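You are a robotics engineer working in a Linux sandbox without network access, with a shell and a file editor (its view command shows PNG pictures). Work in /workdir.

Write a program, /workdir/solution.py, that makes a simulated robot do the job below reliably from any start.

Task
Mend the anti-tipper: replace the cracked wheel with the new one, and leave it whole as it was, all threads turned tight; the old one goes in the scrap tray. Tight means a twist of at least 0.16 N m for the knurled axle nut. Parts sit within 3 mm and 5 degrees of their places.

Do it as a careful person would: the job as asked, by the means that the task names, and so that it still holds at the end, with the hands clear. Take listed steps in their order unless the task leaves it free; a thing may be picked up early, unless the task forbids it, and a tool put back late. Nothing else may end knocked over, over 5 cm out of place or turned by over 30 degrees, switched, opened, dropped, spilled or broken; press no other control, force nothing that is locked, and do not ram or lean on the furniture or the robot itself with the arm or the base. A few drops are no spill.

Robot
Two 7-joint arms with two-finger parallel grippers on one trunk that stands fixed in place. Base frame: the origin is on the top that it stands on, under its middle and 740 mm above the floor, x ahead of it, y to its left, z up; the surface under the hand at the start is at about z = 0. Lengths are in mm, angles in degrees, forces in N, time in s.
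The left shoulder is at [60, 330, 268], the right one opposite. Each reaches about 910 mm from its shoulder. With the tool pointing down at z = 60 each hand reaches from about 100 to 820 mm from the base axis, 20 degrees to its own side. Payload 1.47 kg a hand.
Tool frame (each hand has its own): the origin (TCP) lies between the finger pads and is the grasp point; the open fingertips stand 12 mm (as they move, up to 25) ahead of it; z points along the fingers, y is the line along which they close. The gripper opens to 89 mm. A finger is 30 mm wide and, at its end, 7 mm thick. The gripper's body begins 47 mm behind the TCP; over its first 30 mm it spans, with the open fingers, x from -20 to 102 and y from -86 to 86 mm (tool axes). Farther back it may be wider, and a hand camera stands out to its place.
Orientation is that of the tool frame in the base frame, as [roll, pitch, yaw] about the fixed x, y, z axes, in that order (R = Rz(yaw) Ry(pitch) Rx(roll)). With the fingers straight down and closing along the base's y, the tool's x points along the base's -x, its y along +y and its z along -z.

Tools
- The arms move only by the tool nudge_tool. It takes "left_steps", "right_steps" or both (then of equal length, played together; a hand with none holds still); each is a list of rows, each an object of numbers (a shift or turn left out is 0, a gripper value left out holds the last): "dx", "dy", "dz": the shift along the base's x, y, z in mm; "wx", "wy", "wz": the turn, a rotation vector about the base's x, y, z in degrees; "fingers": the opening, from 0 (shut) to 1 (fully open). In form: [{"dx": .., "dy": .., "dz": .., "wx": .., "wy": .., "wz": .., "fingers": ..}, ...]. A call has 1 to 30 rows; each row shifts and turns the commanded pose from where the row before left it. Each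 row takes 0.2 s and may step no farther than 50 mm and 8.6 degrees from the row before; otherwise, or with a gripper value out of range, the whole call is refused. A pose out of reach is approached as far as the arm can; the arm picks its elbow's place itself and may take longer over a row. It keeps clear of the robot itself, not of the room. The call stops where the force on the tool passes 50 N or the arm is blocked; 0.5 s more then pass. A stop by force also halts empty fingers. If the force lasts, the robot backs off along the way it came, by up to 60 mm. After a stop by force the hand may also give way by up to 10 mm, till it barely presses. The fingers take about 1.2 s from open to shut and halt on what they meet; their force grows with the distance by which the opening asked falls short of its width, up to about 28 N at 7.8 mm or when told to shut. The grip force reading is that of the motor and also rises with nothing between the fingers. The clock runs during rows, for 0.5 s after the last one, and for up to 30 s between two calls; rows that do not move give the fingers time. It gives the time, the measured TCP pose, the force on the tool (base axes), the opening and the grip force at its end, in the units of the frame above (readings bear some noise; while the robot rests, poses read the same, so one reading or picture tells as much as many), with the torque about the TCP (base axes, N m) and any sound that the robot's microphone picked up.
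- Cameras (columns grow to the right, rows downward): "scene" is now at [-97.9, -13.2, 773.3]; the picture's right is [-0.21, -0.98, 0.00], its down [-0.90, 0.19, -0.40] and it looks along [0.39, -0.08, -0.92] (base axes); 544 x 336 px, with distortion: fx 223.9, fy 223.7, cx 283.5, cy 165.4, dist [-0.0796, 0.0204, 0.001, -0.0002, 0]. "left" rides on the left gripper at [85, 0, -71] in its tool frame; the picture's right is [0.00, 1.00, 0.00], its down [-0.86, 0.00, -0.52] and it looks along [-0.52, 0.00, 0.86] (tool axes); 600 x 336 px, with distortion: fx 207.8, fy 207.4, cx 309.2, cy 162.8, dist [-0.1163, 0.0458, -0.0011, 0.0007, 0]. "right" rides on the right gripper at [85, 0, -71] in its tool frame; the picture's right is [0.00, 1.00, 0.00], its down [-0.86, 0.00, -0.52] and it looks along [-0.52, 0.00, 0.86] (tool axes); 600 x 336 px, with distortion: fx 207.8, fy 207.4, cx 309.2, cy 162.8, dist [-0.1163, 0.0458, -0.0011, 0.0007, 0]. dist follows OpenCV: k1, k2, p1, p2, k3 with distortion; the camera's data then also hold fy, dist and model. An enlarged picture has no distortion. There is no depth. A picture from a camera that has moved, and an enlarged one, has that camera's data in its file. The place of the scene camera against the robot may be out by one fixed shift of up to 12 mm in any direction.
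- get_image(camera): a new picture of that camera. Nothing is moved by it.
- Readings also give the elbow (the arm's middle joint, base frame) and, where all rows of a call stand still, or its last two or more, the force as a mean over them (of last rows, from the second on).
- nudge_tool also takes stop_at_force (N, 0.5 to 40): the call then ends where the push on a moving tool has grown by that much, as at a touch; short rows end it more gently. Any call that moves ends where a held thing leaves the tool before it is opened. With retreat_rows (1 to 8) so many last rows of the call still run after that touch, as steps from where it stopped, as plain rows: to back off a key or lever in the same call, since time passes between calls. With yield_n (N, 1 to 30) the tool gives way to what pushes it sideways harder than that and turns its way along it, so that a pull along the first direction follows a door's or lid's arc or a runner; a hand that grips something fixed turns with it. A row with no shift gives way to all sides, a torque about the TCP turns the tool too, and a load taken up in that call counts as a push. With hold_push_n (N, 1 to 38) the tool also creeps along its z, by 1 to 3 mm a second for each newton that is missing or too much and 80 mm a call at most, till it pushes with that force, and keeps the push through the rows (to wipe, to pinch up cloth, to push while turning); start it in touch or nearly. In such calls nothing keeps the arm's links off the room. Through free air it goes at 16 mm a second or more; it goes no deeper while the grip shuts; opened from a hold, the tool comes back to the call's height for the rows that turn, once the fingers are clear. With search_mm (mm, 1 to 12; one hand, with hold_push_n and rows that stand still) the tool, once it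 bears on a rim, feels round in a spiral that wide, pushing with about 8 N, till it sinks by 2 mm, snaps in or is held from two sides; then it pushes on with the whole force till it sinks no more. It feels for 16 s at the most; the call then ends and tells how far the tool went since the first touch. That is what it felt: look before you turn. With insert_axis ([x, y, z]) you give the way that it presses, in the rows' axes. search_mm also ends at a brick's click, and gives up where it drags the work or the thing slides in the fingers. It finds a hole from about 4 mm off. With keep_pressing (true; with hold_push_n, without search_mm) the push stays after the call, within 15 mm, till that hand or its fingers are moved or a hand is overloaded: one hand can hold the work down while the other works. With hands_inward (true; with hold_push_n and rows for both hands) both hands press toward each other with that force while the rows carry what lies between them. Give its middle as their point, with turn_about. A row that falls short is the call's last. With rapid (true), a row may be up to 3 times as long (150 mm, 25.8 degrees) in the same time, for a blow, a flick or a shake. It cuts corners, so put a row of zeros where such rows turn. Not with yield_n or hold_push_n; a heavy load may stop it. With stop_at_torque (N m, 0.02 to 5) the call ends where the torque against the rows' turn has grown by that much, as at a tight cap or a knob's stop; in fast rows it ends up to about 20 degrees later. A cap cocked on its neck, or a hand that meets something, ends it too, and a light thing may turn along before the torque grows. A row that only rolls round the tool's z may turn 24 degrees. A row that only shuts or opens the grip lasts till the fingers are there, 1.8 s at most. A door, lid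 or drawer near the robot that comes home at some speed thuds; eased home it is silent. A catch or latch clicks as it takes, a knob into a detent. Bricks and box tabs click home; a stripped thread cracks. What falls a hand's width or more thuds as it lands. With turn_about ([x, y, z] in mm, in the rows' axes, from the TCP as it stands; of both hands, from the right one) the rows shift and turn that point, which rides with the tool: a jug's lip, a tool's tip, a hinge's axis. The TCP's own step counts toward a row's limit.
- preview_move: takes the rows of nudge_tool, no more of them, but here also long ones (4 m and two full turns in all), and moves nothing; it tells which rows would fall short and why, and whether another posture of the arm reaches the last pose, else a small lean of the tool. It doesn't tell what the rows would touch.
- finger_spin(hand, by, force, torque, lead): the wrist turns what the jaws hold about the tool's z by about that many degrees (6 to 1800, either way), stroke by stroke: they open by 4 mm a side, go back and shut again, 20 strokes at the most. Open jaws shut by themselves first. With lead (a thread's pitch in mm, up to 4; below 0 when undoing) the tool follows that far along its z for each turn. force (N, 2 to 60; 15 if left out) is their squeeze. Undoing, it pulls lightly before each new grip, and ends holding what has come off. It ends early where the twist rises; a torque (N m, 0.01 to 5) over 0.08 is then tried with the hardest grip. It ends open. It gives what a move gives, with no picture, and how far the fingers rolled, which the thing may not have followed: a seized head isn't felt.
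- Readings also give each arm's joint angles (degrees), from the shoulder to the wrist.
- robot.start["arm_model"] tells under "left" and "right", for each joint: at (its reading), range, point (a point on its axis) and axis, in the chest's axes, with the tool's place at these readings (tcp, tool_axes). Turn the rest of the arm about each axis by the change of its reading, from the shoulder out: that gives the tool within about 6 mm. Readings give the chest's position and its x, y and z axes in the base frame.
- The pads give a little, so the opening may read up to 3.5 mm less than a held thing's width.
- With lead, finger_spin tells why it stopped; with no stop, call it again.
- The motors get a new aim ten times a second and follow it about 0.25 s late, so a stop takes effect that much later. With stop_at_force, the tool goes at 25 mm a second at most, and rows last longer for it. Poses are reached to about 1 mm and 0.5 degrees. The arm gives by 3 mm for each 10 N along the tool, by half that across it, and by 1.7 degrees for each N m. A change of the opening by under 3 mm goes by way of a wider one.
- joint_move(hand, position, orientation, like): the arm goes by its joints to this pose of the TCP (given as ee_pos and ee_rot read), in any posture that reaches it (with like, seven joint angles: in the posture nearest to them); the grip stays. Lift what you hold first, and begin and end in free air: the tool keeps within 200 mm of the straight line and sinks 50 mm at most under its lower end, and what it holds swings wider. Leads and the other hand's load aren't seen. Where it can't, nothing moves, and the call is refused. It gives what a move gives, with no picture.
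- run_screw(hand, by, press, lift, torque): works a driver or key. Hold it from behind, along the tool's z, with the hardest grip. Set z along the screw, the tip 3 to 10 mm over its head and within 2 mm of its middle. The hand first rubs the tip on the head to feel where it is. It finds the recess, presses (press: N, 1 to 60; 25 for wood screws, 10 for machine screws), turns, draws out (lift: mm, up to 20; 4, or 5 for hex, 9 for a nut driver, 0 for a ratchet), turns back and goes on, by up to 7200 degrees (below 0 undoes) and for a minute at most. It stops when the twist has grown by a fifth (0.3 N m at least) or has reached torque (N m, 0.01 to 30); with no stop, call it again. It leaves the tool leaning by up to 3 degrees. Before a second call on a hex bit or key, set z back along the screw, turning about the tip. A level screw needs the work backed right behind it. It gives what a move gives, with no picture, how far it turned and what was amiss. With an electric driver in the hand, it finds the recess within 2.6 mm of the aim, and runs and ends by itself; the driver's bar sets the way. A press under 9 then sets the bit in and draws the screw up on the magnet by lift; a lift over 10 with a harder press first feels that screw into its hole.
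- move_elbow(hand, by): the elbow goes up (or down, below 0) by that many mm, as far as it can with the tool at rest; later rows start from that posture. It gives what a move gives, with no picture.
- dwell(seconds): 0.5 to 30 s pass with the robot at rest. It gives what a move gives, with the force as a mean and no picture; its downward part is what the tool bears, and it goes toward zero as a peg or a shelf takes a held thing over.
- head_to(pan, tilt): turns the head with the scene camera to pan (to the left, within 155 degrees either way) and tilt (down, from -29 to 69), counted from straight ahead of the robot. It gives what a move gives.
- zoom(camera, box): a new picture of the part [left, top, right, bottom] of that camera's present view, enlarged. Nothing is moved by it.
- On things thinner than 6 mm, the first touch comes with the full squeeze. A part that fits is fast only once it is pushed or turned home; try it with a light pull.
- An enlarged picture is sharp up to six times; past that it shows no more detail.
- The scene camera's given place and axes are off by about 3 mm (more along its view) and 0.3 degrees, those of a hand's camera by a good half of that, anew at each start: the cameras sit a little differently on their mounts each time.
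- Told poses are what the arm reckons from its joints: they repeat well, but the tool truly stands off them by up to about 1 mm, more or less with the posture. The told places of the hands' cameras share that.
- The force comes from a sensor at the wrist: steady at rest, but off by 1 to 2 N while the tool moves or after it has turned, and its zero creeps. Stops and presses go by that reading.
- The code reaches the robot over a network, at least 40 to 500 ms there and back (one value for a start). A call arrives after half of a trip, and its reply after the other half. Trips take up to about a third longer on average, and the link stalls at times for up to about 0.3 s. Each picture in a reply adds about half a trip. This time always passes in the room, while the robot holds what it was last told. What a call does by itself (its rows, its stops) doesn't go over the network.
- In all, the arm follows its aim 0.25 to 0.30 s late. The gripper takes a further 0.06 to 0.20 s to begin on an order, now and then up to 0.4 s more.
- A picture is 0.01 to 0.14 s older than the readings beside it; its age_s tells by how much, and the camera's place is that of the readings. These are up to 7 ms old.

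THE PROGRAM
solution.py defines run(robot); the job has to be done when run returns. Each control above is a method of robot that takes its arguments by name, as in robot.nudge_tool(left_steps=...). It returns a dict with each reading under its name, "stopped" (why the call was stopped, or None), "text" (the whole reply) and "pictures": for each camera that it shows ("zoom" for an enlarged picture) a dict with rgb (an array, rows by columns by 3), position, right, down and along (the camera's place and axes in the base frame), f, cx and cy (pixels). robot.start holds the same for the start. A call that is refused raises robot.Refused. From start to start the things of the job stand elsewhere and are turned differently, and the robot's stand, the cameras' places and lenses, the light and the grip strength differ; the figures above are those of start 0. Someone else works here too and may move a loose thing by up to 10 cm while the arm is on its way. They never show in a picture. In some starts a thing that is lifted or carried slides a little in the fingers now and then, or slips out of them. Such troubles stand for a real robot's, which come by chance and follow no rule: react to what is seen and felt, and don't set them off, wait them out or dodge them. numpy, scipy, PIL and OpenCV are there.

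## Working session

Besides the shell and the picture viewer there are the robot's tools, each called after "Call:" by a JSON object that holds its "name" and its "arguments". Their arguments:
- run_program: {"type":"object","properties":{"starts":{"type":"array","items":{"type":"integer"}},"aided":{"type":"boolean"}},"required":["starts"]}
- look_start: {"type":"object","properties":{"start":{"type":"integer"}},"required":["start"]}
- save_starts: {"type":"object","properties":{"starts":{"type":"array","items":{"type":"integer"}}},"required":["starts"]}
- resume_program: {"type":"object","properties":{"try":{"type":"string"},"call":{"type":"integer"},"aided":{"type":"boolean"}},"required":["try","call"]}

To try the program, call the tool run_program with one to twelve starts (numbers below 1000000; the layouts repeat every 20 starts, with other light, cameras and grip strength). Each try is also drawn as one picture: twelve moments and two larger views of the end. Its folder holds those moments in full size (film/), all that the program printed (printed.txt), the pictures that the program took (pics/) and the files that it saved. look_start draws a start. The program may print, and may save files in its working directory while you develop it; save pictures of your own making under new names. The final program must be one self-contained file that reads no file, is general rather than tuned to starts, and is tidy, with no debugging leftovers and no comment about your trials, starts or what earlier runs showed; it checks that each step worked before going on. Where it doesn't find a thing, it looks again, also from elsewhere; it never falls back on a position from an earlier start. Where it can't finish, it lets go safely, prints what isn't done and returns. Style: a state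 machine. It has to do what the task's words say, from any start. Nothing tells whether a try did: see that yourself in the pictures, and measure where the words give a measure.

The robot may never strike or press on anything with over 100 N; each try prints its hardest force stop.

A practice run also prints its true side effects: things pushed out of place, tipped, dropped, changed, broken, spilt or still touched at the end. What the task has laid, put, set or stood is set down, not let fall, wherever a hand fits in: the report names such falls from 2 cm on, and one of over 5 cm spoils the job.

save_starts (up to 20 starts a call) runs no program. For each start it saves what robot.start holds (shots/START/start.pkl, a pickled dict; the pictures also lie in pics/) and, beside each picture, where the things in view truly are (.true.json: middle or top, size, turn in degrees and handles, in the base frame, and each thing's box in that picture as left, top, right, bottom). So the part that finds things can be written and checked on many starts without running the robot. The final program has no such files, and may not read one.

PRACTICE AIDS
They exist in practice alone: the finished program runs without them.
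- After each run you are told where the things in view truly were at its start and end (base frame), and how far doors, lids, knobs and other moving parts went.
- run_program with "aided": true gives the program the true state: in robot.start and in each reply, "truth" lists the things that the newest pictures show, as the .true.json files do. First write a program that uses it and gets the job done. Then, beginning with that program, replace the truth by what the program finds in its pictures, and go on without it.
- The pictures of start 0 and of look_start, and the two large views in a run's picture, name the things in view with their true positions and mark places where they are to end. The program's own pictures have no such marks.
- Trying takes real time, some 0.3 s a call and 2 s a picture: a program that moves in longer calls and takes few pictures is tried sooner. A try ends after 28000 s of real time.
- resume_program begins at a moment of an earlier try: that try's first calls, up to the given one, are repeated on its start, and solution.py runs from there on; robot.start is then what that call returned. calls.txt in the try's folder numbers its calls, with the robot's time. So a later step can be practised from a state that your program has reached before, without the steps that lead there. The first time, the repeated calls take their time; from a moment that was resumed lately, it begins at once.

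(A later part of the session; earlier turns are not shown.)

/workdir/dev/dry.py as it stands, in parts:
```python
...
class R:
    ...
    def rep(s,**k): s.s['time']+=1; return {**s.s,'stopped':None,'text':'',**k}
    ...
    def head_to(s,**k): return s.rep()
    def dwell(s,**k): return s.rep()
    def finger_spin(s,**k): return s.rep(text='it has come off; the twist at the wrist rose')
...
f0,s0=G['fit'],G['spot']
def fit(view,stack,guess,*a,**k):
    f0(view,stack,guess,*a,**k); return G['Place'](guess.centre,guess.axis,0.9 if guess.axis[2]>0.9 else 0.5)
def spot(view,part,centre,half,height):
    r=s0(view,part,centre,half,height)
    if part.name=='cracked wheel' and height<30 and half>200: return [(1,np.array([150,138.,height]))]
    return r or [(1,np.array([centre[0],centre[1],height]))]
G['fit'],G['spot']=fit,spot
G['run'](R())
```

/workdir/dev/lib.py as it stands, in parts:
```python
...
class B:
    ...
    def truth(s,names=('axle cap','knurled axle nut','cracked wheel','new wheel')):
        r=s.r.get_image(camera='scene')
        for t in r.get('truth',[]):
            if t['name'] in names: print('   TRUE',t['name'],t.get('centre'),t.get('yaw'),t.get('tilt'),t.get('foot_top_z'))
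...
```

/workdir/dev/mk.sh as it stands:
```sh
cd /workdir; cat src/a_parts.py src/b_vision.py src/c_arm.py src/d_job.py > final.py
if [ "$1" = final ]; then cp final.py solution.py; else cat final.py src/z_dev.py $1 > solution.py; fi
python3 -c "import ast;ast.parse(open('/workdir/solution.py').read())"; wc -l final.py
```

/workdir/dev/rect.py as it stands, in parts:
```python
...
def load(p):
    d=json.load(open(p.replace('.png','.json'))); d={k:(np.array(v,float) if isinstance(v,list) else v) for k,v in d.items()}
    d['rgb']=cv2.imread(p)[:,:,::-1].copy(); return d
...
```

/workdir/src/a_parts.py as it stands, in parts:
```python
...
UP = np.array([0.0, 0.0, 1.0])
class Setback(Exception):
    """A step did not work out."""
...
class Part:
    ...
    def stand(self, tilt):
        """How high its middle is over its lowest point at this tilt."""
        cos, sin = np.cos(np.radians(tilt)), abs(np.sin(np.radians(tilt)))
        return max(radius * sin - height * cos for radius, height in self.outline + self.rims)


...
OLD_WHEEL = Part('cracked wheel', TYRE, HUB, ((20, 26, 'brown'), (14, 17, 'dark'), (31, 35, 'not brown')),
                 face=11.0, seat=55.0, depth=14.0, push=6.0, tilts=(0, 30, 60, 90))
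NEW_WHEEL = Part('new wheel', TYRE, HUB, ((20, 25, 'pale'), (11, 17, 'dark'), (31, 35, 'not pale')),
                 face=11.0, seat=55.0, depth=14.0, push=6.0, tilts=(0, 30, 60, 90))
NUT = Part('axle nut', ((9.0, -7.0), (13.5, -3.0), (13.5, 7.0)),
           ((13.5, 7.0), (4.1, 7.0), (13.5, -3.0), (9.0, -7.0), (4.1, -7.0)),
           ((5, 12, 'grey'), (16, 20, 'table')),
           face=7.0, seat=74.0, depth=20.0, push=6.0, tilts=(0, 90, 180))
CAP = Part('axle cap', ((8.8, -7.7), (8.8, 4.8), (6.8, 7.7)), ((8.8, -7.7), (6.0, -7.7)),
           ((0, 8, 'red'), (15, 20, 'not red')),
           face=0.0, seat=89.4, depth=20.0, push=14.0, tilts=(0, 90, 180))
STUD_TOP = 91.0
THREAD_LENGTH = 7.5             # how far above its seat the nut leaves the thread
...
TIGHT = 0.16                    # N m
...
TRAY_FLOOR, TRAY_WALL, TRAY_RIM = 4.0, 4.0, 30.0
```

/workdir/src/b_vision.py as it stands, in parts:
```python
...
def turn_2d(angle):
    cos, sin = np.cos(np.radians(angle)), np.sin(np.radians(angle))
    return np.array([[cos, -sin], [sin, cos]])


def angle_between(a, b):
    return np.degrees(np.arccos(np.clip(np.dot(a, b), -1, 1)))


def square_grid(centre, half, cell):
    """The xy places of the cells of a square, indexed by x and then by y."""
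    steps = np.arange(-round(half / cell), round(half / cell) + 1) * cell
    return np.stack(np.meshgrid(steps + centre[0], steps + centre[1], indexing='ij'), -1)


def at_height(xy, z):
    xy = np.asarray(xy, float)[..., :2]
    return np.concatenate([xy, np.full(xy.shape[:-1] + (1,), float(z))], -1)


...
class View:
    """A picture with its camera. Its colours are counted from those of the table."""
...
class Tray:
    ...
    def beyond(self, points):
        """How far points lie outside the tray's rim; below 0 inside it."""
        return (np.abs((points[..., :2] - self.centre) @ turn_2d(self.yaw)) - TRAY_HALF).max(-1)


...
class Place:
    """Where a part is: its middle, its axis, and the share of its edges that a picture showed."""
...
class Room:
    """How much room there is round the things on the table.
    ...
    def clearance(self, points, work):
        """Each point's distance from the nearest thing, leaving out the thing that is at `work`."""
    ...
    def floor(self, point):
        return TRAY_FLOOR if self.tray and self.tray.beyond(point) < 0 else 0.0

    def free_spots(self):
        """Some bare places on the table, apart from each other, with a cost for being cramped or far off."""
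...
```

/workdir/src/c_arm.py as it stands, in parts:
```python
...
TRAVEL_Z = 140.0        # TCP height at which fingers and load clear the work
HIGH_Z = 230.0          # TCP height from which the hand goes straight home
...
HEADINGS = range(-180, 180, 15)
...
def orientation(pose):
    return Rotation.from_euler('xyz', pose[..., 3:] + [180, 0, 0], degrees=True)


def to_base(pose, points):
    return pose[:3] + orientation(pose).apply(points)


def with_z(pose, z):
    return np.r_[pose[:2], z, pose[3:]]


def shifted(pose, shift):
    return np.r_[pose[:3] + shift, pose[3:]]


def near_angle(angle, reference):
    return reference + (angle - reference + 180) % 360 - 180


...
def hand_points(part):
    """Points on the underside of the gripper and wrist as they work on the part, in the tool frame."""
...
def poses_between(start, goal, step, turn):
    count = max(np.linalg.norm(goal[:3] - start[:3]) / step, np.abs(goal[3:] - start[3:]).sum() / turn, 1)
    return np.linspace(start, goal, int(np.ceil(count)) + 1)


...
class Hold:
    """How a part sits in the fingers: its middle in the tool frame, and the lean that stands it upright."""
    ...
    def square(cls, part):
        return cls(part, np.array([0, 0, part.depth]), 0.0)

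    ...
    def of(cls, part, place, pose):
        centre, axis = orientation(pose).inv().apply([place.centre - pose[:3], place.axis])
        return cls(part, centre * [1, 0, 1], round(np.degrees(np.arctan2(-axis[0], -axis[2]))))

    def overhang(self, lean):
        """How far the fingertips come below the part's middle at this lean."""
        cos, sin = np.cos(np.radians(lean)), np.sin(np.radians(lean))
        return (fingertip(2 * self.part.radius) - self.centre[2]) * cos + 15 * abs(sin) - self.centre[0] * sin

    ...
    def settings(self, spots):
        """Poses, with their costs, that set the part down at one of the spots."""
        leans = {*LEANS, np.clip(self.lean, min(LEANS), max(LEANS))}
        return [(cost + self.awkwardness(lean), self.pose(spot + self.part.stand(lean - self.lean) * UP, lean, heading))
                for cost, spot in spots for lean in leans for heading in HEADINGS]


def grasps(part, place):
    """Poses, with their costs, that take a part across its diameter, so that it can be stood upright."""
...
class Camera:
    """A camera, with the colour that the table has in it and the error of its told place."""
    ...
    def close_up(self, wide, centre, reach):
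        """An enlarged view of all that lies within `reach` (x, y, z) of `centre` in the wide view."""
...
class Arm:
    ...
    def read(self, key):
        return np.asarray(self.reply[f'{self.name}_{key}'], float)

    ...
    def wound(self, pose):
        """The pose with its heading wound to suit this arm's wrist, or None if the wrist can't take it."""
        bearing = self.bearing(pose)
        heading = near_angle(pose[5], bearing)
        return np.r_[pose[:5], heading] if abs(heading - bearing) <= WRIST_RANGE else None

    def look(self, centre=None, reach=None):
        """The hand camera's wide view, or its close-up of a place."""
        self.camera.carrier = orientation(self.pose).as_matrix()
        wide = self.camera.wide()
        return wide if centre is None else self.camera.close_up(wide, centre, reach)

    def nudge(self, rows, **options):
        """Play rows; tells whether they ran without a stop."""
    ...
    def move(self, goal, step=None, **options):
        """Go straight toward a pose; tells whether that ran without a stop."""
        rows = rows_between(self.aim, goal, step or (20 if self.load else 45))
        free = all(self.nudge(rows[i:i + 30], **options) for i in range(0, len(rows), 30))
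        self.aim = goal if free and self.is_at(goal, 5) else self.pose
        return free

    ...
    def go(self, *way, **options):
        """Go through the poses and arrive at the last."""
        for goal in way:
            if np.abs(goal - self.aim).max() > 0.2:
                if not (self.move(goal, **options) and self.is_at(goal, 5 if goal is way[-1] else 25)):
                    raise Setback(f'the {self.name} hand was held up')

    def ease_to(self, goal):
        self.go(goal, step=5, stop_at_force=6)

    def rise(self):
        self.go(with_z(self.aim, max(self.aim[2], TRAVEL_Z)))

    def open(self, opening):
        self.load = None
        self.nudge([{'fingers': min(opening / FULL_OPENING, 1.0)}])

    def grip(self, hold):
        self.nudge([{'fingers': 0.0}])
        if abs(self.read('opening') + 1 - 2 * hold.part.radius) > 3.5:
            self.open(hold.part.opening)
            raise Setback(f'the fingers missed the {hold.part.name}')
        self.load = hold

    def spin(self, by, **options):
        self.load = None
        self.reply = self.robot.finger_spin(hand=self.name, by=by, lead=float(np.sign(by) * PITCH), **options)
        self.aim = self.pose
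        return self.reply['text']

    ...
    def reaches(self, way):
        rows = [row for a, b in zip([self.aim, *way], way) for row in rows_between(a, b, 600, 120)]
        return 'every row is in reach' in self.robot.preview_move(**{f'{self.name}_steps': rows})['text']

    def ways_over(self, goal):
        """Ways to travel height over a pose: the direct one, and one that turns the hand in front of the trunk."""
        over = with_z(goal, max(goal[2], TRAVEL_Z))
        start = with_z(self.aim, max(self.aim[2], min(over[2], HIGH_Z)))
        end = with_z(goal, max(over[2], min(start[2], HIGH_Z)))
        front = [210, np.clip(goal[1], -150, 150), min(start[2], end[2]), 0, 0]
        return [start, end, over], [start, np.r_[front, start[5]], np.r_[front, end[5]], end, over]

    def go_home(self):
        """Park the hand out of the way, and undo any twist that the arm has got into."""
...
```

```bash
cd /workdir && cat > src/d_job.py <<'E'
# ---------------------------------------------------------------------------- the job

GOOD_MATCH = 0.65
ATTEMPTS = 8
WORK_CENTRE, WORK_REACH = np.array([200.0, 20.0, 0.0]), np.array([230.0, 340.0, 0.0])


class State(Enum):
    SURVEY = 'find the work'
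    CAP_OFF = 'take off the cap'
    NUT_OFF = 'take off the nut'
    SCRAP = 'lay the cracked wheel in the scrap tray'
    WHEEL_ON = 'put on the new wheel'
    NUT_ON = 'put on the nut'
    TIGHTEN = 'tighten the nut'
    CAP_ON = 'put on the cap'
    CHECK = 'check the finished work'
    DONE = 'nothing'


class Job:
    def __init__(self, robot):
        self.robot = robot
        self.arms = [Arm(robot, 'left'), Arm(robot, 'right')]
        self.scene = Camera(robot, 'scene')
        self.axle = self.tray = self.room = None
        self.mounted = [OLD_WHEEL, NUT, CAP]
        self.scrapped = False   # whether the cracked wheel has been laid down in the tray
        self.last_seen = {NEW_WHEEL: WORK_CENTRE}
        self.doubtful = None    # a part that may or may not be on the axle
        self.decoys = []        # (part, place) of things that only look like a part
        self.failed = []        # poses that have not worked out

    # ------------------------------------------------------------------ looking

    def survey(self):
        """Move the hands out of the scene camera's way and map the table."""
        for arm in self.arms:
            arm.go_home()
        view = self.scene.close_up(self.scene.wide(), WORK_CENTRE, WORK_REACH)
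        self.tray = spot_tray(view, WORK_CENTRE, 360) or self.tray
        lying = {}
        for part in self.last_seen:
            if part not in self.mounted and not self.holder(part):
                lying.update({part: Place(place, UP) for place in self.candidates(view, part, WORK_CENTRE, 420)[:1]})
        if self.axle is not None:
            self.room = Room(view, self.axle, self.tray, lying)
        return view

    def views(self):
        """Views of the table, for as long as more are asked for: from the head, then from each hand."""
        yield self.survey()
        for y in (360, 120, -60):
            for arm in self.arms:
                self.park_others(arm)
                arm.go(*arm.ways_over(np.r_[320, arm.side * y, 320, 0, 0, 0])[0])
                yield arm.look()

    def candidates(self, view, part, centre, half):
        """Where the part may be lying, the likeliest first."""
        known = self.last_seen[part]
        found = [(score - np.linalg.norm(place[:2] - known[:2]) / 1000, place)
                 for score, place in spot(view, part, centre, half, part.half)
                 if not any(other is part and np.linalg.norm(place - decoy) < 15 for other, decoy in self.decoys)]
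        return [place for _, place in sorted(found, key=lambda pair: -pair[0])]

    def see_lying(self, arm, part, centre):
        """The exact place of the part if it lies near `centre`, or None."""
        wide = arm.look()
        for guess in self.candidates(wide, part, centre, 120)[:2]:
            view = arm.camera.close_up(wide, guess, 1.3 * part.radius + 6)
            place = fit_resting(view, part, guess, self.room.floor(guess), (8, 8, 0.5, 5, 5, 20))
            if place.match > GOOD_MATCH:
                self.last_seen[part], self.room.lying[part] = place.centre, place
                return place
        return None

    def see_on_axle(self, arm, part):
        """The part's exact place on the axle, at whatever height, or None."""
        view = arm.look(at_height(arm.axle, part.seat + 5), part.radius + 6)
        places = [fit(view, [part], Place(at_height(arm.axle, z), UP), (0.4, 0.4, 8, 2, 2, 0.1))
                  for z in np.arange(part.seat, STUD_TOP + part.half, 10)]
        places = [place for place in places if place.match > GOOD_MATCH and place.centre[2] > part.seat - 4
                  and np.linalg.norm(place.centre[:2] - arm.axle) < 3]
        return max(places, key=lambda place: place.match, default=None)

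    def see_held(self, arm):
        """The exact place of the part in the fingers, or None; a part that has slid gets its hold set right."""
        part, pose = arm.load.part, arm.pose
        guess = Place(to_base(pose, arm.load.centre), UP)
        place = fit(arm.look(guess.centre, part.radius + 8), [part], guess, (5, 0.5, 3, 2, 10, 2),
                    orientation(pose).as_matrix())
        if place.match < GOOD_MATCH:
            return None
        if place.tilt > 4 or np.linalg.norm(place.centre - guess.centre) > 4:
            arm.load = Hold.of(part, place, pose)
        return place

    def calibrate(self, arm):
        """Look at the axle from two opposite sides; that tells both its place and the camera's error."""
        sightings = []
        for side in (-90, 90):
            options = [(3 * abs(turn), np.r_[self.axle, TRAVEL_Z, 0, 0, side + turn]) for turn in range(-30, 31, 15)]
            self.travel(options, CAP, [arm])
            wide = arm.look()
            rough = spot(wide, OLD_WHEEL, self.axle, 40, OLD_WHEEL.seat)
            if not rough:
                raise Setback('the axle is not where it was seen')
            view = arm.camera.close_up(wide, rough[0][1] + 10 * UP, 36)
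            place = fit(view, self.mounted, Place(rough[0][1], UP), (8, 8, 4, 0.3, 0.3, 0.1))
            if place.match < GOOD_MATCH:
                raise Setback('the wheel, nut and cap do not show clearly')
            sightings.append((place.centre, arm.camera.carrier))
        terms = np.vstack([np.hstack([np.eye(3)[:, :2], carrier]) for _, carrier in sightings])
        values = np.concatenate([centre - OLD_WHEEL.seat * UP for centre, _ in sightings])
        answer = np.linalg.lstsq(terms, values, rcond=None)[0]
        arm.axle, arm.camera.error = answer[:2], arm.camera.error + answer[2:]

    # ------------------------------------------------------------------ planning

    def holder(self, part):
        return next((arm for arm in self.arms if arm.load and arm.load.part is part), None)

    def park_others(self, arm):
        for other in self.arms:
            if other is not arm:
                other.go_home()

    def crowding(self, pose, part):
        """The cost of what stands near the hand in this pose."""
        clear = self.room.clearance(to_base(pose, hand_points(part)), pose)
        return np.sum(np.clip(10 - clear, 0, 20) ** 2) / 100 + 20 * (clear.min() < 2)

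    def route(self, arm, goal, part):
        """A way over the pose from which the hand can get down to it, or None."""
        def brushes(way):
            poses = [pose for a, b in zip(way, way[1:]) for pose in poses_between(a, b, 40, 20) if pose[2] < HIGH_Z]
            return any(self.crowding(pose, part) > 20 for pose in poses)
        return next((way for way in sorted(arm.ways_over(goal), key=brushes) if arm.reaches([*way, goal])), None)

    def plan(self, options, part, arms):
        """Of the (cost, pose) options and the arms, the best pair that is in reach; and the way there."""
        ranked = []
        for cost, pose in options:
            if to_base(pose, hand_points(part))[:, 2].min() < 0.5:
                continue
            cost += self.crowding(pose, part)
            cost += 50 * sum(np.abs(pose[:3] - other[:3]).max() < 15 and abs(near_angle(pose[5] - other[5], 0)) < 25
                             and abs(pose[4] - other[4]) < 8 for other in self.failed)
            for arm in arms:
                goal = arm.wound(pose)
                if goal is not None:
                    ranked.append((cost + abs(goal[5] - arm.aim[5]) / 100 + 2 * (goal[1] * arm.side < 0), arm, goal))
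        for _, arm, goal in sorted(ranked, key=lambda entry: entry[0])[:400]:
            way = self.route(arm, goal, part)
            if way:
                return arm, goal, way
        raise Setback(f'no hand can reach the place for the {part.name}')

    def travel(self, options, part, arms):
        """Bring the best arm over the best of the poses; returns both."""
        arm, goal, way = self.plan(options, part, arms)
        self.park_others(arm)
        self.failed.append(goal)
        arm.go(*way)
        self.failed.pop()
        return arm, goal

    def over_axle(self, hold, arms):
        """Bring one of the arms over the axle, headed so that it can work there with this hold."""
        seat = at_height(self.axle, hold.part.seat)
        arm, goal = self.travel([(0, hold.pose(seat, hold.lean, heading)) for heading in HEADINGS], hold.part, arms)
        arm.go(shifted(arm.aim, at_height(arm.axle - self.axle, 0)))
        return arm

    def tray_spots(self):
        along = turn_2d(self.tray.yaw)[:, 0]
        return [(abs(shift) / 18, at_height(self.tray.centre + shift * along, TRAY_FLOOR)) for shift in (0, 18, -18)]

    # ------------------------------------------------------------------ handling

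    def get_down(self, arm, goal):
        try:
            arm.ease_to(goal)
        except Setback:
            self.failed.append(goal)
            raise

    def close_in(self, arm, part):
        """From over the axle, bring the open fingers round the part there."""
        arm.open(part.opening)
        place = self.see_on_axle(arm, part)
        if place is None:
            self.doubtful = part
            raise Setback(f'the {part.name} does not show on the axle')
        self.get_down(arm, np.r_[arm.axle, place.centre[2] + part.depth, 0, 0, arm.aim[5]])
        return place

    def reach_for(self, part, spots):
        """Bring over the axle the arm that can best take the part from there to one of the spots."""
        hold = Hold.square(part)
        return self.over_axle(hold, [self.plan(hold.settings(spots), part, self.arms)[0]])

    def lift_off(self, arm, part):
        arm.grip(Hold.square(part))
        self.doubtful = part
        arm.go(with_z(arm.aim, STUD_TOP + part.half + part.depth + 8), step=4, stop_at_force=20)
        self.mounted.remove(part)
        self.last_seen[part] = arm.pose[:3]
        arm.rise()

    def find_lying(self, part):
        """Look for a loose part till a hand's camera sees it closely; returns that arm and the part's place."""
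        tried = []
        for view in self.views():
            for centre in self.candidates(view, part, WORK_CENTRE, 420)[:2]:
                if all(np.linalg.norm(centre - other) > 20 for other in tried):
                    tried.append(centre)
                    arm, goal = self.travel(grasps(part, Place(centre, UP)), part, self.arms)
                    arm.open(part.opening)
                    place = self.see_lying(arm, part, centre)
                    if place:
                        return arm, place
                    self.failed.append(goal)
        raise Setback(f'the {part.name} does not show anywhere')

    def pick_up(self, part):
        """Take the part from where it lies, following it if it is moved."""
        arm, place = self.find_lying(part)
        for _ in range(4):
            arm, goal = self.travel(grasps(part, place), part, self.arms)
            arm.open(part.opening)
            planned = place
            for gap in (2 * part.stand(place.tilt) + 10, 0):
                place = self.see_lying(arm, part, place.centre)
                if place is None:
                    raise Setback(f'the {part.name} is no longer where it was seen')
                shift = place.centre - planned.centre
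                if (np.linalg.norm(shift) > 8 or angle_between(place.axis, planned.axis) > 12
                        or not arm.reaches([shifted(goal, shift)])):
                    break
                self.get_down(arm, shifted(goal, shift + gap * UP))
            else:
                self.failed.append(goal)
                arm.grip(Hold.of(part, place, arm.aim))
                self.failed.pop()
                self.doubtful = part
                arm.rise()
                return arm
        raise Setback(f'the {part.name} keeps moving')

    def set_down(self, arm, goal):
        """Lower the load till it bears at about this pose, and let go."""
        part = arm.load.part
        self.last_seen[part] = goal[:3]
        self.get_down(arm, with_z(goal, goal[2] + 14))
        if arm.move(with_z(goal, goal[2] - 10), step=2, stop_at_force=3):
            self.failed.append(goal)
            raise Setback(f'nothing bears the {part.name}')
        arm.open(part.opening)
        self.doubtful = None
        arm.rise()

    def set_aside(self, arm):
        """Set the load down on a bare part of the table, as near to upright as the hand can turn it."""
        part = arm.load.part
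        _, goal = self.travel(arm.load.settings(self.room.free_spots()), part, [arm])
        below = to_base(goal, arm.load.centre)
        if arm.look().kinds(square_grid(below, part.radius + 8, 2.0), 0)['table'].mean() < 0.5:
            self.failed.append(goal)
            raise Setback(f'the place for the {part.name} is not bare')
        self.set_down(arm, goal)

    def fetch(self, part):
        """Bring the part over the axle, upright and firmly held; returns the arm and the part's place."""
        for _ in range(6):
            arm = self.holder(part)
            if arm:
                self.survey()
            else:
                arm = self.pick_up(part)
            if -45 <= arm.load.lean <= 35 and arm.load.overhang(arm.load.lean) < part.half:
                self.over_axle(arm.load, [arm])
                place = self.see_held(arm)
                if place and place.tilt < 4 and -4 < part.half - arm.load.overhang(arm.load.lean) < part.half + 4:
                    return arm, place
            self.set_aside(arm)
        raise Setback(f'the {part.name} does not sit square in the fingers')

    def put_on(self, part, height):
        """Set the part on the axle with its middle at `height`, and look that it is there."""
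        if part in self.mounted:
            arm = self.over_axle(Hold.square(part), self.arms)
            below = self.close_in(arm, part).centre[2] - arm.aim[2]
            arm.grip(Hold.square(part))
        else:
            arm, place = self.fetch(part)
            below = place.centre[2] - arm.pose[2]
            mouth = place.centre - part.half * place.axis
            arm.go(np.r_[arm.pose[:2] + arm.axle - mouth[:2], arm.aim[2:]])
        self.doubtful = part
        arm.move(with_z(arm.aim, height - below), step=3, stop_at_force=3)
        for _ in range(3):
            arm.nudge([{'dz': 0.0}] * 10, hold_push_n=part.push, search_mm=4, insert_axis=[0, 0, -1])
            arm.aim = arm.pose
            if arm.pose[2] + below < height + 2.5:
                break
        else:
            raise Setback(f'the {part.name} does not go down on the axle')
        arm.open(part.opening)
        if abs(arm.aim[4]) > 15:
            self.over_axle(Hold.square(part), [arm])
        place = self.see_on_axle(arm, part)
        if place is None or place.centre[2] > height + 1.3 or place.tilt > 5:
            raise Setback(f'the {part.name} does not sit in its place')
        if part not in self.mounted:
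            self.mounted.append(part)
        self.doubtful = None

    def lift_clear(self, arm):
        """Raise the hand to travel height; it lets go only of a load that is stuck."""
        if arm.load and not arm.move(with_z(arm.aim, max(arm.aim[2], TRAVEL_Z)), step=4, stop_at_force=20):
            arm.open(arm.load.part.opening)
        arm.rise()

    def recover(self):
        """After a setback: free the hands, and find out whether the part in doubt is on the axle."""
        for arm in self.arms:
            self.lift_clear(arm)
        part = self.doubtful
        if part:
            there = not self.holder(part) and self.see_on_axle(self.over_axle(Hold.square(part), self.arms), part)
            self.mounted = [other for other in self.mounted if other is not part] + [part] * bool(there)
            self.last_seen.setdefault(part, at_height(self.axle, 0))

    # ------------------------------------------------------------------ the states

    def find_work(self):
        self.robot.head_to(pan=0, tilt=67)
        for view in self.views():
            found = spot(view, OLD_WHEEL, WORK_CENTRE, 400, OLD_WHEEL.seat)
            if found:
                break
        else:
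            raise Setback('the cracked wheel does not show')
        self.axle = found[0][1][:2]
        view = self.survey()
        self.decoys = [(part, place) for part in (CAP, NUT)
                       for _, place in spot(view, part, WORK_CENTRE, 420, part.half)
                       if np.linalg.norm(place[:2] - self.axle) > 80]
        for arm in self.arms:
            self.calibrate(arm)
        exact = np.mean([arm.axle for arm in self.arms], 0)
        for _, place in spot(view, OLD_WHEEL, exact, 30, OLD_WHEEL.seat)[:1]:
            self.scene.error[:2] += place[:2] - exact
            self.decoys = [(part, decoy - at_height(place[:2] - exact, 0)) for part, decoy in self.decoys]
        self.axle = exact
        return State.CAP_OFF

    def take_off_cap(self):
        self.survey()
        if CAP in self.mounted:
            arm = self.reach_for(CAP, self.room.free_spots())
            self.close_in(arm, CAP)
            self.lift_off(arm, CAP)
        if self.holder(CAP):
            self.set_aside(self.holder(CAP))
        return State.NUT_OFF

    def take_off_nut(self):
        self.survey()
        if NUT in self.mounted:
            arm = self.reach_for(NUT, self.room.free_spots())
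            for _ in range(8):
                self.close_in(arm, NUT)
                if 'come off' in arm.spin(-720, force=60):
                    break
            else:
                raise Setback('the nut does not come off')
            self.lift_off(arm, NUT)
        if self.holder(NUT):
            self.set_aside(self.holder(NUT))
        return State.SCRAP

    def scrap_wheel(self):
        self.tray = next(filter(None, (spot_tray(view, WORK_CENTRE, 360) for view in self.views())), None)
        if self.tray is None:
            raise Setback('the scrap tray does not show')
        self.room.tray = self.tray
        if self.scrapped and self.wheel_in_tray():
            return State.CHECK if CAP in self.mounted else State.WHEEL_ON
        if OLD_WHEEL in self.mounted:
            arm = self.reach_for(OLD_WHEEL, self.tray_spots())
            self.close_in(arm, OLD_WHEEL)
            self.lift_off(arm, OLD_WHEEL)
        self.scrapped = self.wheel_in_tray()
        arm = self.holder(OLD_WHEEL) or self.pick_up(OLD_WHEEL)
        for _ in range(4):
            _, goal = self.travel(arm.load.settings(self.tray_spots()), OLD_WHEEL, [arm])
            planned = self.tray
            self.tray = self.room.tray = spot_tray(arm.look(), planned.centre, 120) or planned
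            shift = at_height(self.tray.centre - planned.centre, 0)
            if (np.linalg.norm(shift) < 6 and abs(near_angle(2 * (self.tray.yaw - planned.yaw), 0)) < 20
                    and arm.reaches([shifted(goal, shift)])):
                self.set_down(arm, shifted(goal, shift))
                self.scrapped = True
                return State.SCRAP
        raise Setback('the scrap tray keeps moving')

    def wheel_in_tray(self):
        place = self.room.lying.get(OLD_WHEEL)
        return place is not None and self.tray.beyond(place.centre) < 6 - OLD_WHEEL.radius

    def put_on_wheel(self):
        self.put_on(NEW_WHEEL, NEW_WHEEL.seat)
        return State.NUT_ON

    def put_on_nut(self):
        self.put_on(NUT, NUT.seat + THREAD_LENGTH)
        return State.TIGHTEN

    def tighten_nut(self):
        if NUT not in self.mounted:
            return State.NUT_ON
        hold = Hold.square(NUT)
        arm = self.over_axle(hold, [min(self.arms, key=lambda arm: np.linalg.norm(arm.aim[:2] - self.axle))])
        for _ in range(8):
            self.close_in(arm, NUT)
            if 'twist' in arm.spin(720, force=30, torque=0.25):
                break
        if self.close_in(arm, NUT).centre[2] > NUT.seat + 1.3:
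            arm.spin(-360, force=60)
            raise Setback('the nut does not run down its thread')
        self.over_axle(hold, [arm])
        self.close_in(arm, NUT)
        idle = arm.twist()
        arm.grip(hold)
        peak = idle
        for _ in range(10):
            arm.move(arm.aim - [0, 0, 0, 0, 0, 4])
            peak = max(peak, arm.twist())
        arm.open(NUT.opening)
        twist = peak - max(idle, arm.twist())
        if twist < TIGHT + 0.03:
            raise Setback(f'the nut took only {twist:.2f} N m')
        print(f'The nut is tight: {twist:.2f} N m.')
        return State.CAP_ON

    def put_on_cap(self):
        self.put_on(CAP, CAP.seat)
        return State.CHECK

    def check(self):
        self.survey()
        if not self.wheel_in_tray():
            return State.SCRAP
        arm = self.over_axle(Hold.square(CAP), self.arms)
        seat = at_height(arm.axle, NEW_WHEEL.seat)
        place = fit(arm.look(seat + 10 * UP, 36), [NEW_WHEEL, NUT, CAP], Place(seat, UP), (1, 1, 3, 2, 2, 0.1))
        arm.go_home()
        if place.match < GOOD_MATCH or np.linalg.norm(place.centre - seat) > 3 or place.tilt > 5:
            raise Setback('the wheel, nut and cap do not show in their places')
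        return State.DONE

    def run(self):
        steps = {State.SURVEY: self.find_work, State.CAP_OFF: self.take_off_cap, State.NUT_OFF: self.take_off_nut,
                 State.SCRAP: self.scrap_wheel, State.WHEEL_ON: self.put_on_wheel, State.NUT_ON: self.put_on_nut,
                 State.TIGHTEN: self.tighten_nut, State.CAP_ON: self.put_on_cap, State.CHECK: self.check}
        visits = dict.fromkeys(steps, 0)
        state, upset = State.SURVEY, False
        while state is not State.DONE and visits[state] < ATTEMPTS:
            visits[state] += 1
            try:
                if upset:
                    self.recover()
                    self.doubtful = None
                state, upset = steps[state](), False
            except (Setback, self.robot.Refused) as trouble:
                print(f'While trying to {state.value}: {trouble}.')
                upset = True
        if state is State.DONE:
            print('The anti-tipper is mended.')
        else:
            self.give_up(list(steps)[list(steps).index(state):])

    def give_up(self, left_over):
        """Set down what the hands hold, move them clear, and tell what is left to do."""
        for arm in self.arms * 3:
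            try:
                self.lift_clear(arm)
                if arm.load:
                    self.set_aside(arm)
                arm.go_home()
            except (Setback, self.robot.Refused) as trouble:
                print(f'While moving clear: {trouble}.')
        print('Not done:', '; '.join(state.value for state in left_over))


def run(robot):
    Job(robot).run()
E
cat > src/z_dev.py <<'E'


# ---- development only: logging against the truth
import json as _json, traceback as _tb, pickle as _pk
_LOG=open('log.txt','w',buffering=1); _REC=[]
_NAMES={'cracked wheel':'cracked wheel','new wheel':'new wheel','axle nut':'knurled axle nut','axle cap':'axle cap'}
np.set_printoptions(precision=1,suppress=True,linewidth=200)
_STD=('ee_pos','ee_rot','ft_force','wrist_torque','opening','gripper_force','joint angles','elbow')
class _Proxy:
    def __init__(s,r): s._r=r; s.n=0; s.t=0; s.truth={}; s.start=r.start; s.Refused=r.Refused; s.pv=0; s.pic=-1; s.job=None; s.quiet=0
    def __getattr__(s,name):
        f=getattr(s._r,name)
        def call(**k):
            s.n+=1
            r=f(**k)
            if name=='preview_move': s.pv+=1; return r
            s.t=r.get('time',s.t)
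            if name in('get_image','zoom'):
                s.pic+=1; s.truth={}
                for t in r.get('truth',[]):
                    if 'centre' in t: s.truth[t['name']]=t
            else:
                ex=[l.replace('the force on the tool changed by as much as was asked; the commanded pose now lies on the row','TOUCH@@').split('@@')[0].replace('approached as far as the arm can: ','')[:170] for l in r['text'].split('\n') if l and not l.startswith(('left_','right_','chest','head','time','left joints allow','right joints allow'))]
                h=k.get('hand') or ('left' if 'left_steps' in k else 'right')
                if ex or name!='nudge_tool': log(name,h,{a:b for a,b in k.items() if 'steps' not in a and a not in('hand','insert_axis','position','orientation','like')},r[h+'_ee_pos'],r[h+'_ee_rot'],'op',r[h+'_opening'],ex)
            return r
        return call
def log(*a): print('%4d %6.1f'%(_P.n,_P.t),*a,file=_LOG)
def _true(part): return _P.truth.get(_NAMES[part.name])
def _show(tag,part,p):
    t=_true(part)
    if p is None: log('  ',tag,part.name,'NONE',t and (t['centre'],t['tilt']))
    else: log('  ',tag,part.name,p.centre,'tilt %.1f b %.0f m %.2f'%(p.tilt,p.bearing,p.match),*(('ERR',p.centre-t['centre'],'true tilt',t['tilt']) if t else ()))
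def _rec(kind,view,stack,p,**k):
    _REC.append(dict(kind=kind,pic=_P.pic,stack=[q.name for q in stack],pos=view.position.tolist(),table=[float(x) for x in _P.table],centre=p.centre.tolist(),axis=p.axis.tolist(),match=p.match,true=_true(stack[0]),**k))
_fit=fit
def fit(view,stack,guess,slack,frame=np.eye(3)):
    p=_fit(view,stack,guess,slack,frame)
    if not _P.quiet: _rec('fit',view,stack,p,guess=guess.centre.tolist(),gaxis=guess.axis.tolist(),slack=list(slack),frame=frame.tolist())
    if len(stack)>1: _show('stack',stack[0],p)
    return p
_fr=fit_resting
def fit_resting(view,part,point,floor,slack):
    _P.quiet=1; p=_fr(view,part,point,floor,slack); _P.quiet=0
    _rec('rest',view,[part],p,point=point.tolist(),floor=floor); _show('rest',part,p); return p
_Vi=View.__init__
def _vi(s,p,table,shift): _P.table=table; _Vi(s,p,table,shift)
View.__init__=_vi
def _wrap(name,after=None,cls=Job):
    f=getattr(cls,name)
    def g(s,*a,**k):
        if not after: log('>',name,*[getattr(x,'name',x) for x in a])
        r=f(s,*a,**k)
        if after: after(s,r,*a)
        return r
    setattr(cls,name,g)
def _pl(s,r,options,part,*a):
    log('   plan',part.name,r[0].name,r[1],'via' if len(r[2])>3 else '','previews',_P.pv,'clear %.0f'%s.room.clearance(to_base(r[1],hand_points(part)),r[1]).min()); _P.pv=0
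def _sv(s,r):
    t=_P.truth.get('scrap tray')
    log('   survey tray',s.tray and (s.tray.centre,s.tray.yaw),t and (t['centre'][:2],t['yaw']),*([(p.name[:8],pl.centre[:2].round().tolist(),_true(p) and (round(np.linalg.norm(pl.centre[:2]-_true(p)['centre'][:2])),_true(p)['tilt'])) for p,pl in s.room.lying.items()] if s.room else []))
    if s.room:
        for p in s.last_seen:
            if p not in s.room.lying and p not in s.mounted and not s.holder(p): log('   NOT SEEN',p.name,_true(p))
_wrap('plan',_pl); _wrap('survey',_sv); _wrap('calibrate',lambda s,r,arm: log('   calibrated',arm.name,arm.axle,arm.camera.error))
_wrap('see_on_axle',lambda s,r,arm,part:_show('on axle',part,r)); _wrap('see_held',lambda s,r,arm:_show('held',arm.load.part,r))
_wrap('grip',lambda s,r,hold: log('   grip',s.name,hold.part.name,hold.centre,hold.lean,'op',s.read('opening'),'q',s.read('joint angles').round(),'elbow',s.read('elbow').round()),Arm)
for _n in 'find_work take_off_cap take_off_nut scrap_wheel put_on_wheel put_on_nut tighten_nut put_on_cap check recover pick_up set_aside'.split(): _wrap(_n)
def _si(s,*a): Exception.__init__(s,*a); log('SETBACK',*a)
Setback.__init__=_si
_st=spot_tray
def spot_tray(view,centre,half):
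    r=_st(view,centre,half); t=_P.truth.get('scrap tray')
    if half<200: log('   tray',r,t and (t['centre'],t['yaw']))
    return r
def main(job): job.run()
def run(robot):
    global _P
    _P=_Proxy(robot)
    try: main(Job(_P))
    finally: _json.dump(_REC,open('fits.json','w'))
E
sh dev/mk.sh; python3 - <<'E'
p='/workdir/dev/dry.py'; s=open(p).read()
s=s.replace("    def dwell(","    def joint_move(s,hand,**k):\n        j=list(s.s[hand+'_joint angles']); j[0]=j[2]=j[4]=0; s.s[hand+'_joint angles']=j; return s.rep()\n    def dwell(")
s=s.replace("""    return r or [(1""","""    if part.name.startswith('axle'): return [(1,np.array([300.,60,height]) if part.name=='axle nut' else np.array([150.,-20,height]))] if G['_P'].n>45 else []
    return r or [(1""")
s=s.replace("    f0(view,stack,guess,*a,**k); return","    if not G['_P'].quiet: f0(view,stack,guess,*a,**k)\n    return")
s=s.replace("G['run'](R())","""k0=G['View'].kinds
def kinds(s,grid,z):
    r=k0(s,grid,z)
    if len(grid)<45: r['table'][:]=1
    return r
G['View'].kinds=kinds
import cProfile,pstats
cProfile.run("G['run'](R())",'/tmp/prof'); pstats.Stats('/tmp/prof').sort_stats('cumtime').print_stats(0 if len(sys.argv)<2 else 25)""")
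open(p,'w').write(s)
E
time python3 dev/dry.py p 2>&1 | cut -c1-170 | tail -50
```

```text
1165 final.py
undefined: set()
The nut is tight: 0.30 N m.
The anti-tipper is mended.
Wed Dec 23 07:14:47 2026    /tmp/prof

         4708109 function calls (4704846 primitive calls) in 41.373 seconds

   Ordered by: cumulative time
   List reduced from 479 to 25 due to restriction <25>

   ncalls  tottime  percall  cumtime  percall filename:lineno(function)
        1    0.000    0.000   41.374   41.374 {built-in method builtins.exec}
        1    0.000    0.000   41.374   41.374 <string>:1(<module>)
        1    0.002    0.002   41.372   41.372 solution.py:1242(run)
        1    0.000    0.000   41.353   41.353 solution.py:1241(main)
        1    0.000    0.000   41.353   41.353 solution.py:1130(run)
    72/10    0.003    0.000   41.353    4.135 solution.py:1216(g)
       10    0.002    0.000   24.623    2.462 solution.py:701(survey)
     1666   17.319    0.010   17.319    0.010 {filter2D}
       13    0.003    0.000   16.909    1.301 solution.py:1237(spot_tray)
       13    0.278    0.021   16.905    1.300 solution.py:203(spot_tray)
       12    0.000    0.000   15.956    1.330 solution.py:715(views)
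        3    0.000    0.000   12.980    4.327 solution.py:955(put_on)
        3    0.000    0.000   12.165    4.055 solution.py:939(fetch)
       42    0.070    0.002   12.091    0.288 /workdir/dev/dry.py:37(spot)
       42    0.627    0.015   12.020    0.286 solution.py:174(spot)
        3    0.001    0.000   11.748    3.916 solution.py:892(pick_up)
       34    0.002    0.000   11.108    0.327 solution.py:724(candidates)
        3    0.000    0.000   10.669    3.556 solution.py:877(find_lying)
        2    0.000    0.000    9.864    4.932 solution.py:1050(scrap_wheel)
       79    0.002    0.000    8.590    0.109 /workdir/dev/dry.py:44(kinds)
       79    0.805    0.010    8.588    0.109 solution.py:157(kinds)
    71/60    0.000    0.000    8.333    0.139 {built-in method builtins.next}
        4    0.000    0.000    8.309    2.077 solution.py:1051(<genexpr>)
        1    0.000    0.000    5.695    5.695 solution.py:1035(take_off_nut)
       26    0.167    0.006    5.638    0.217 solution.py:806(plan)


real	0m42.326s
user	0m40.825s
sys	0m1.898s
```

```bash
cd /workdir && cat > dev/p2.py <<'E'

def attempt(job,f,*a):
    for i in range(4):
        try:
            if i: job.recover(); job.doubtful=None
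            return f(*a)
        except Setback: pass
    log('GAVE UP')
def topple(job,part,z=40):
    arm,_=job.fetch(part)
    h=arm.load
    _,goal=job.travel([(c,h.pose(s+z*UP,h.lean-65,hd)) for c,s in job.room.free_spots() for hd in HEADINGS],part,[arm])
    job.get_down(arm,goal); arm.open(part.opening); arm.rise(); job.last_seen[part]=goal[:3]; job.doubtful=None
    log('TOPPLED')
def invert(job,part):
    f=job.see_lying
    def g(*a):
        p=f(*a)
        if p and 45<p.tilt<135: p.axis=-p.axis
        return p
    job.see_lying=g
    try: job.set_aside(job.holder(part) or job.pick_up(part))
    finally: job.see_lying=f
    log('INVERTED')
def drop_over(job,part,off):
    arm,_=job.fetch(part)
    arm.go(shifted(arm.aim,[off,0,0])); job.robot.dwell(seconds=0.5); arm.open(part.opening); job.robot.dwell(seconds=2)
    arm.look(at_height(job.axle,70),60); log('DROPPED OVER',off,_true(part))
    job.doubtful=part; job.recover(); job.doubtful=None
def main(job):
    job.find_work()
    for part,off in ((CAP,job.take_off_cap),(NUT,job.take_off_nut)):
        attempt(job,off)
        attempt(job,topple,job,part)
        attempt(job,topple,job,part)
        attempt(job,invert,job,part)
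        attempt(job,job.fetch,part)
        attempt(job,off)
E
sh dev/mk.sh dev/p2.py
```

```text
1165 final.py
```

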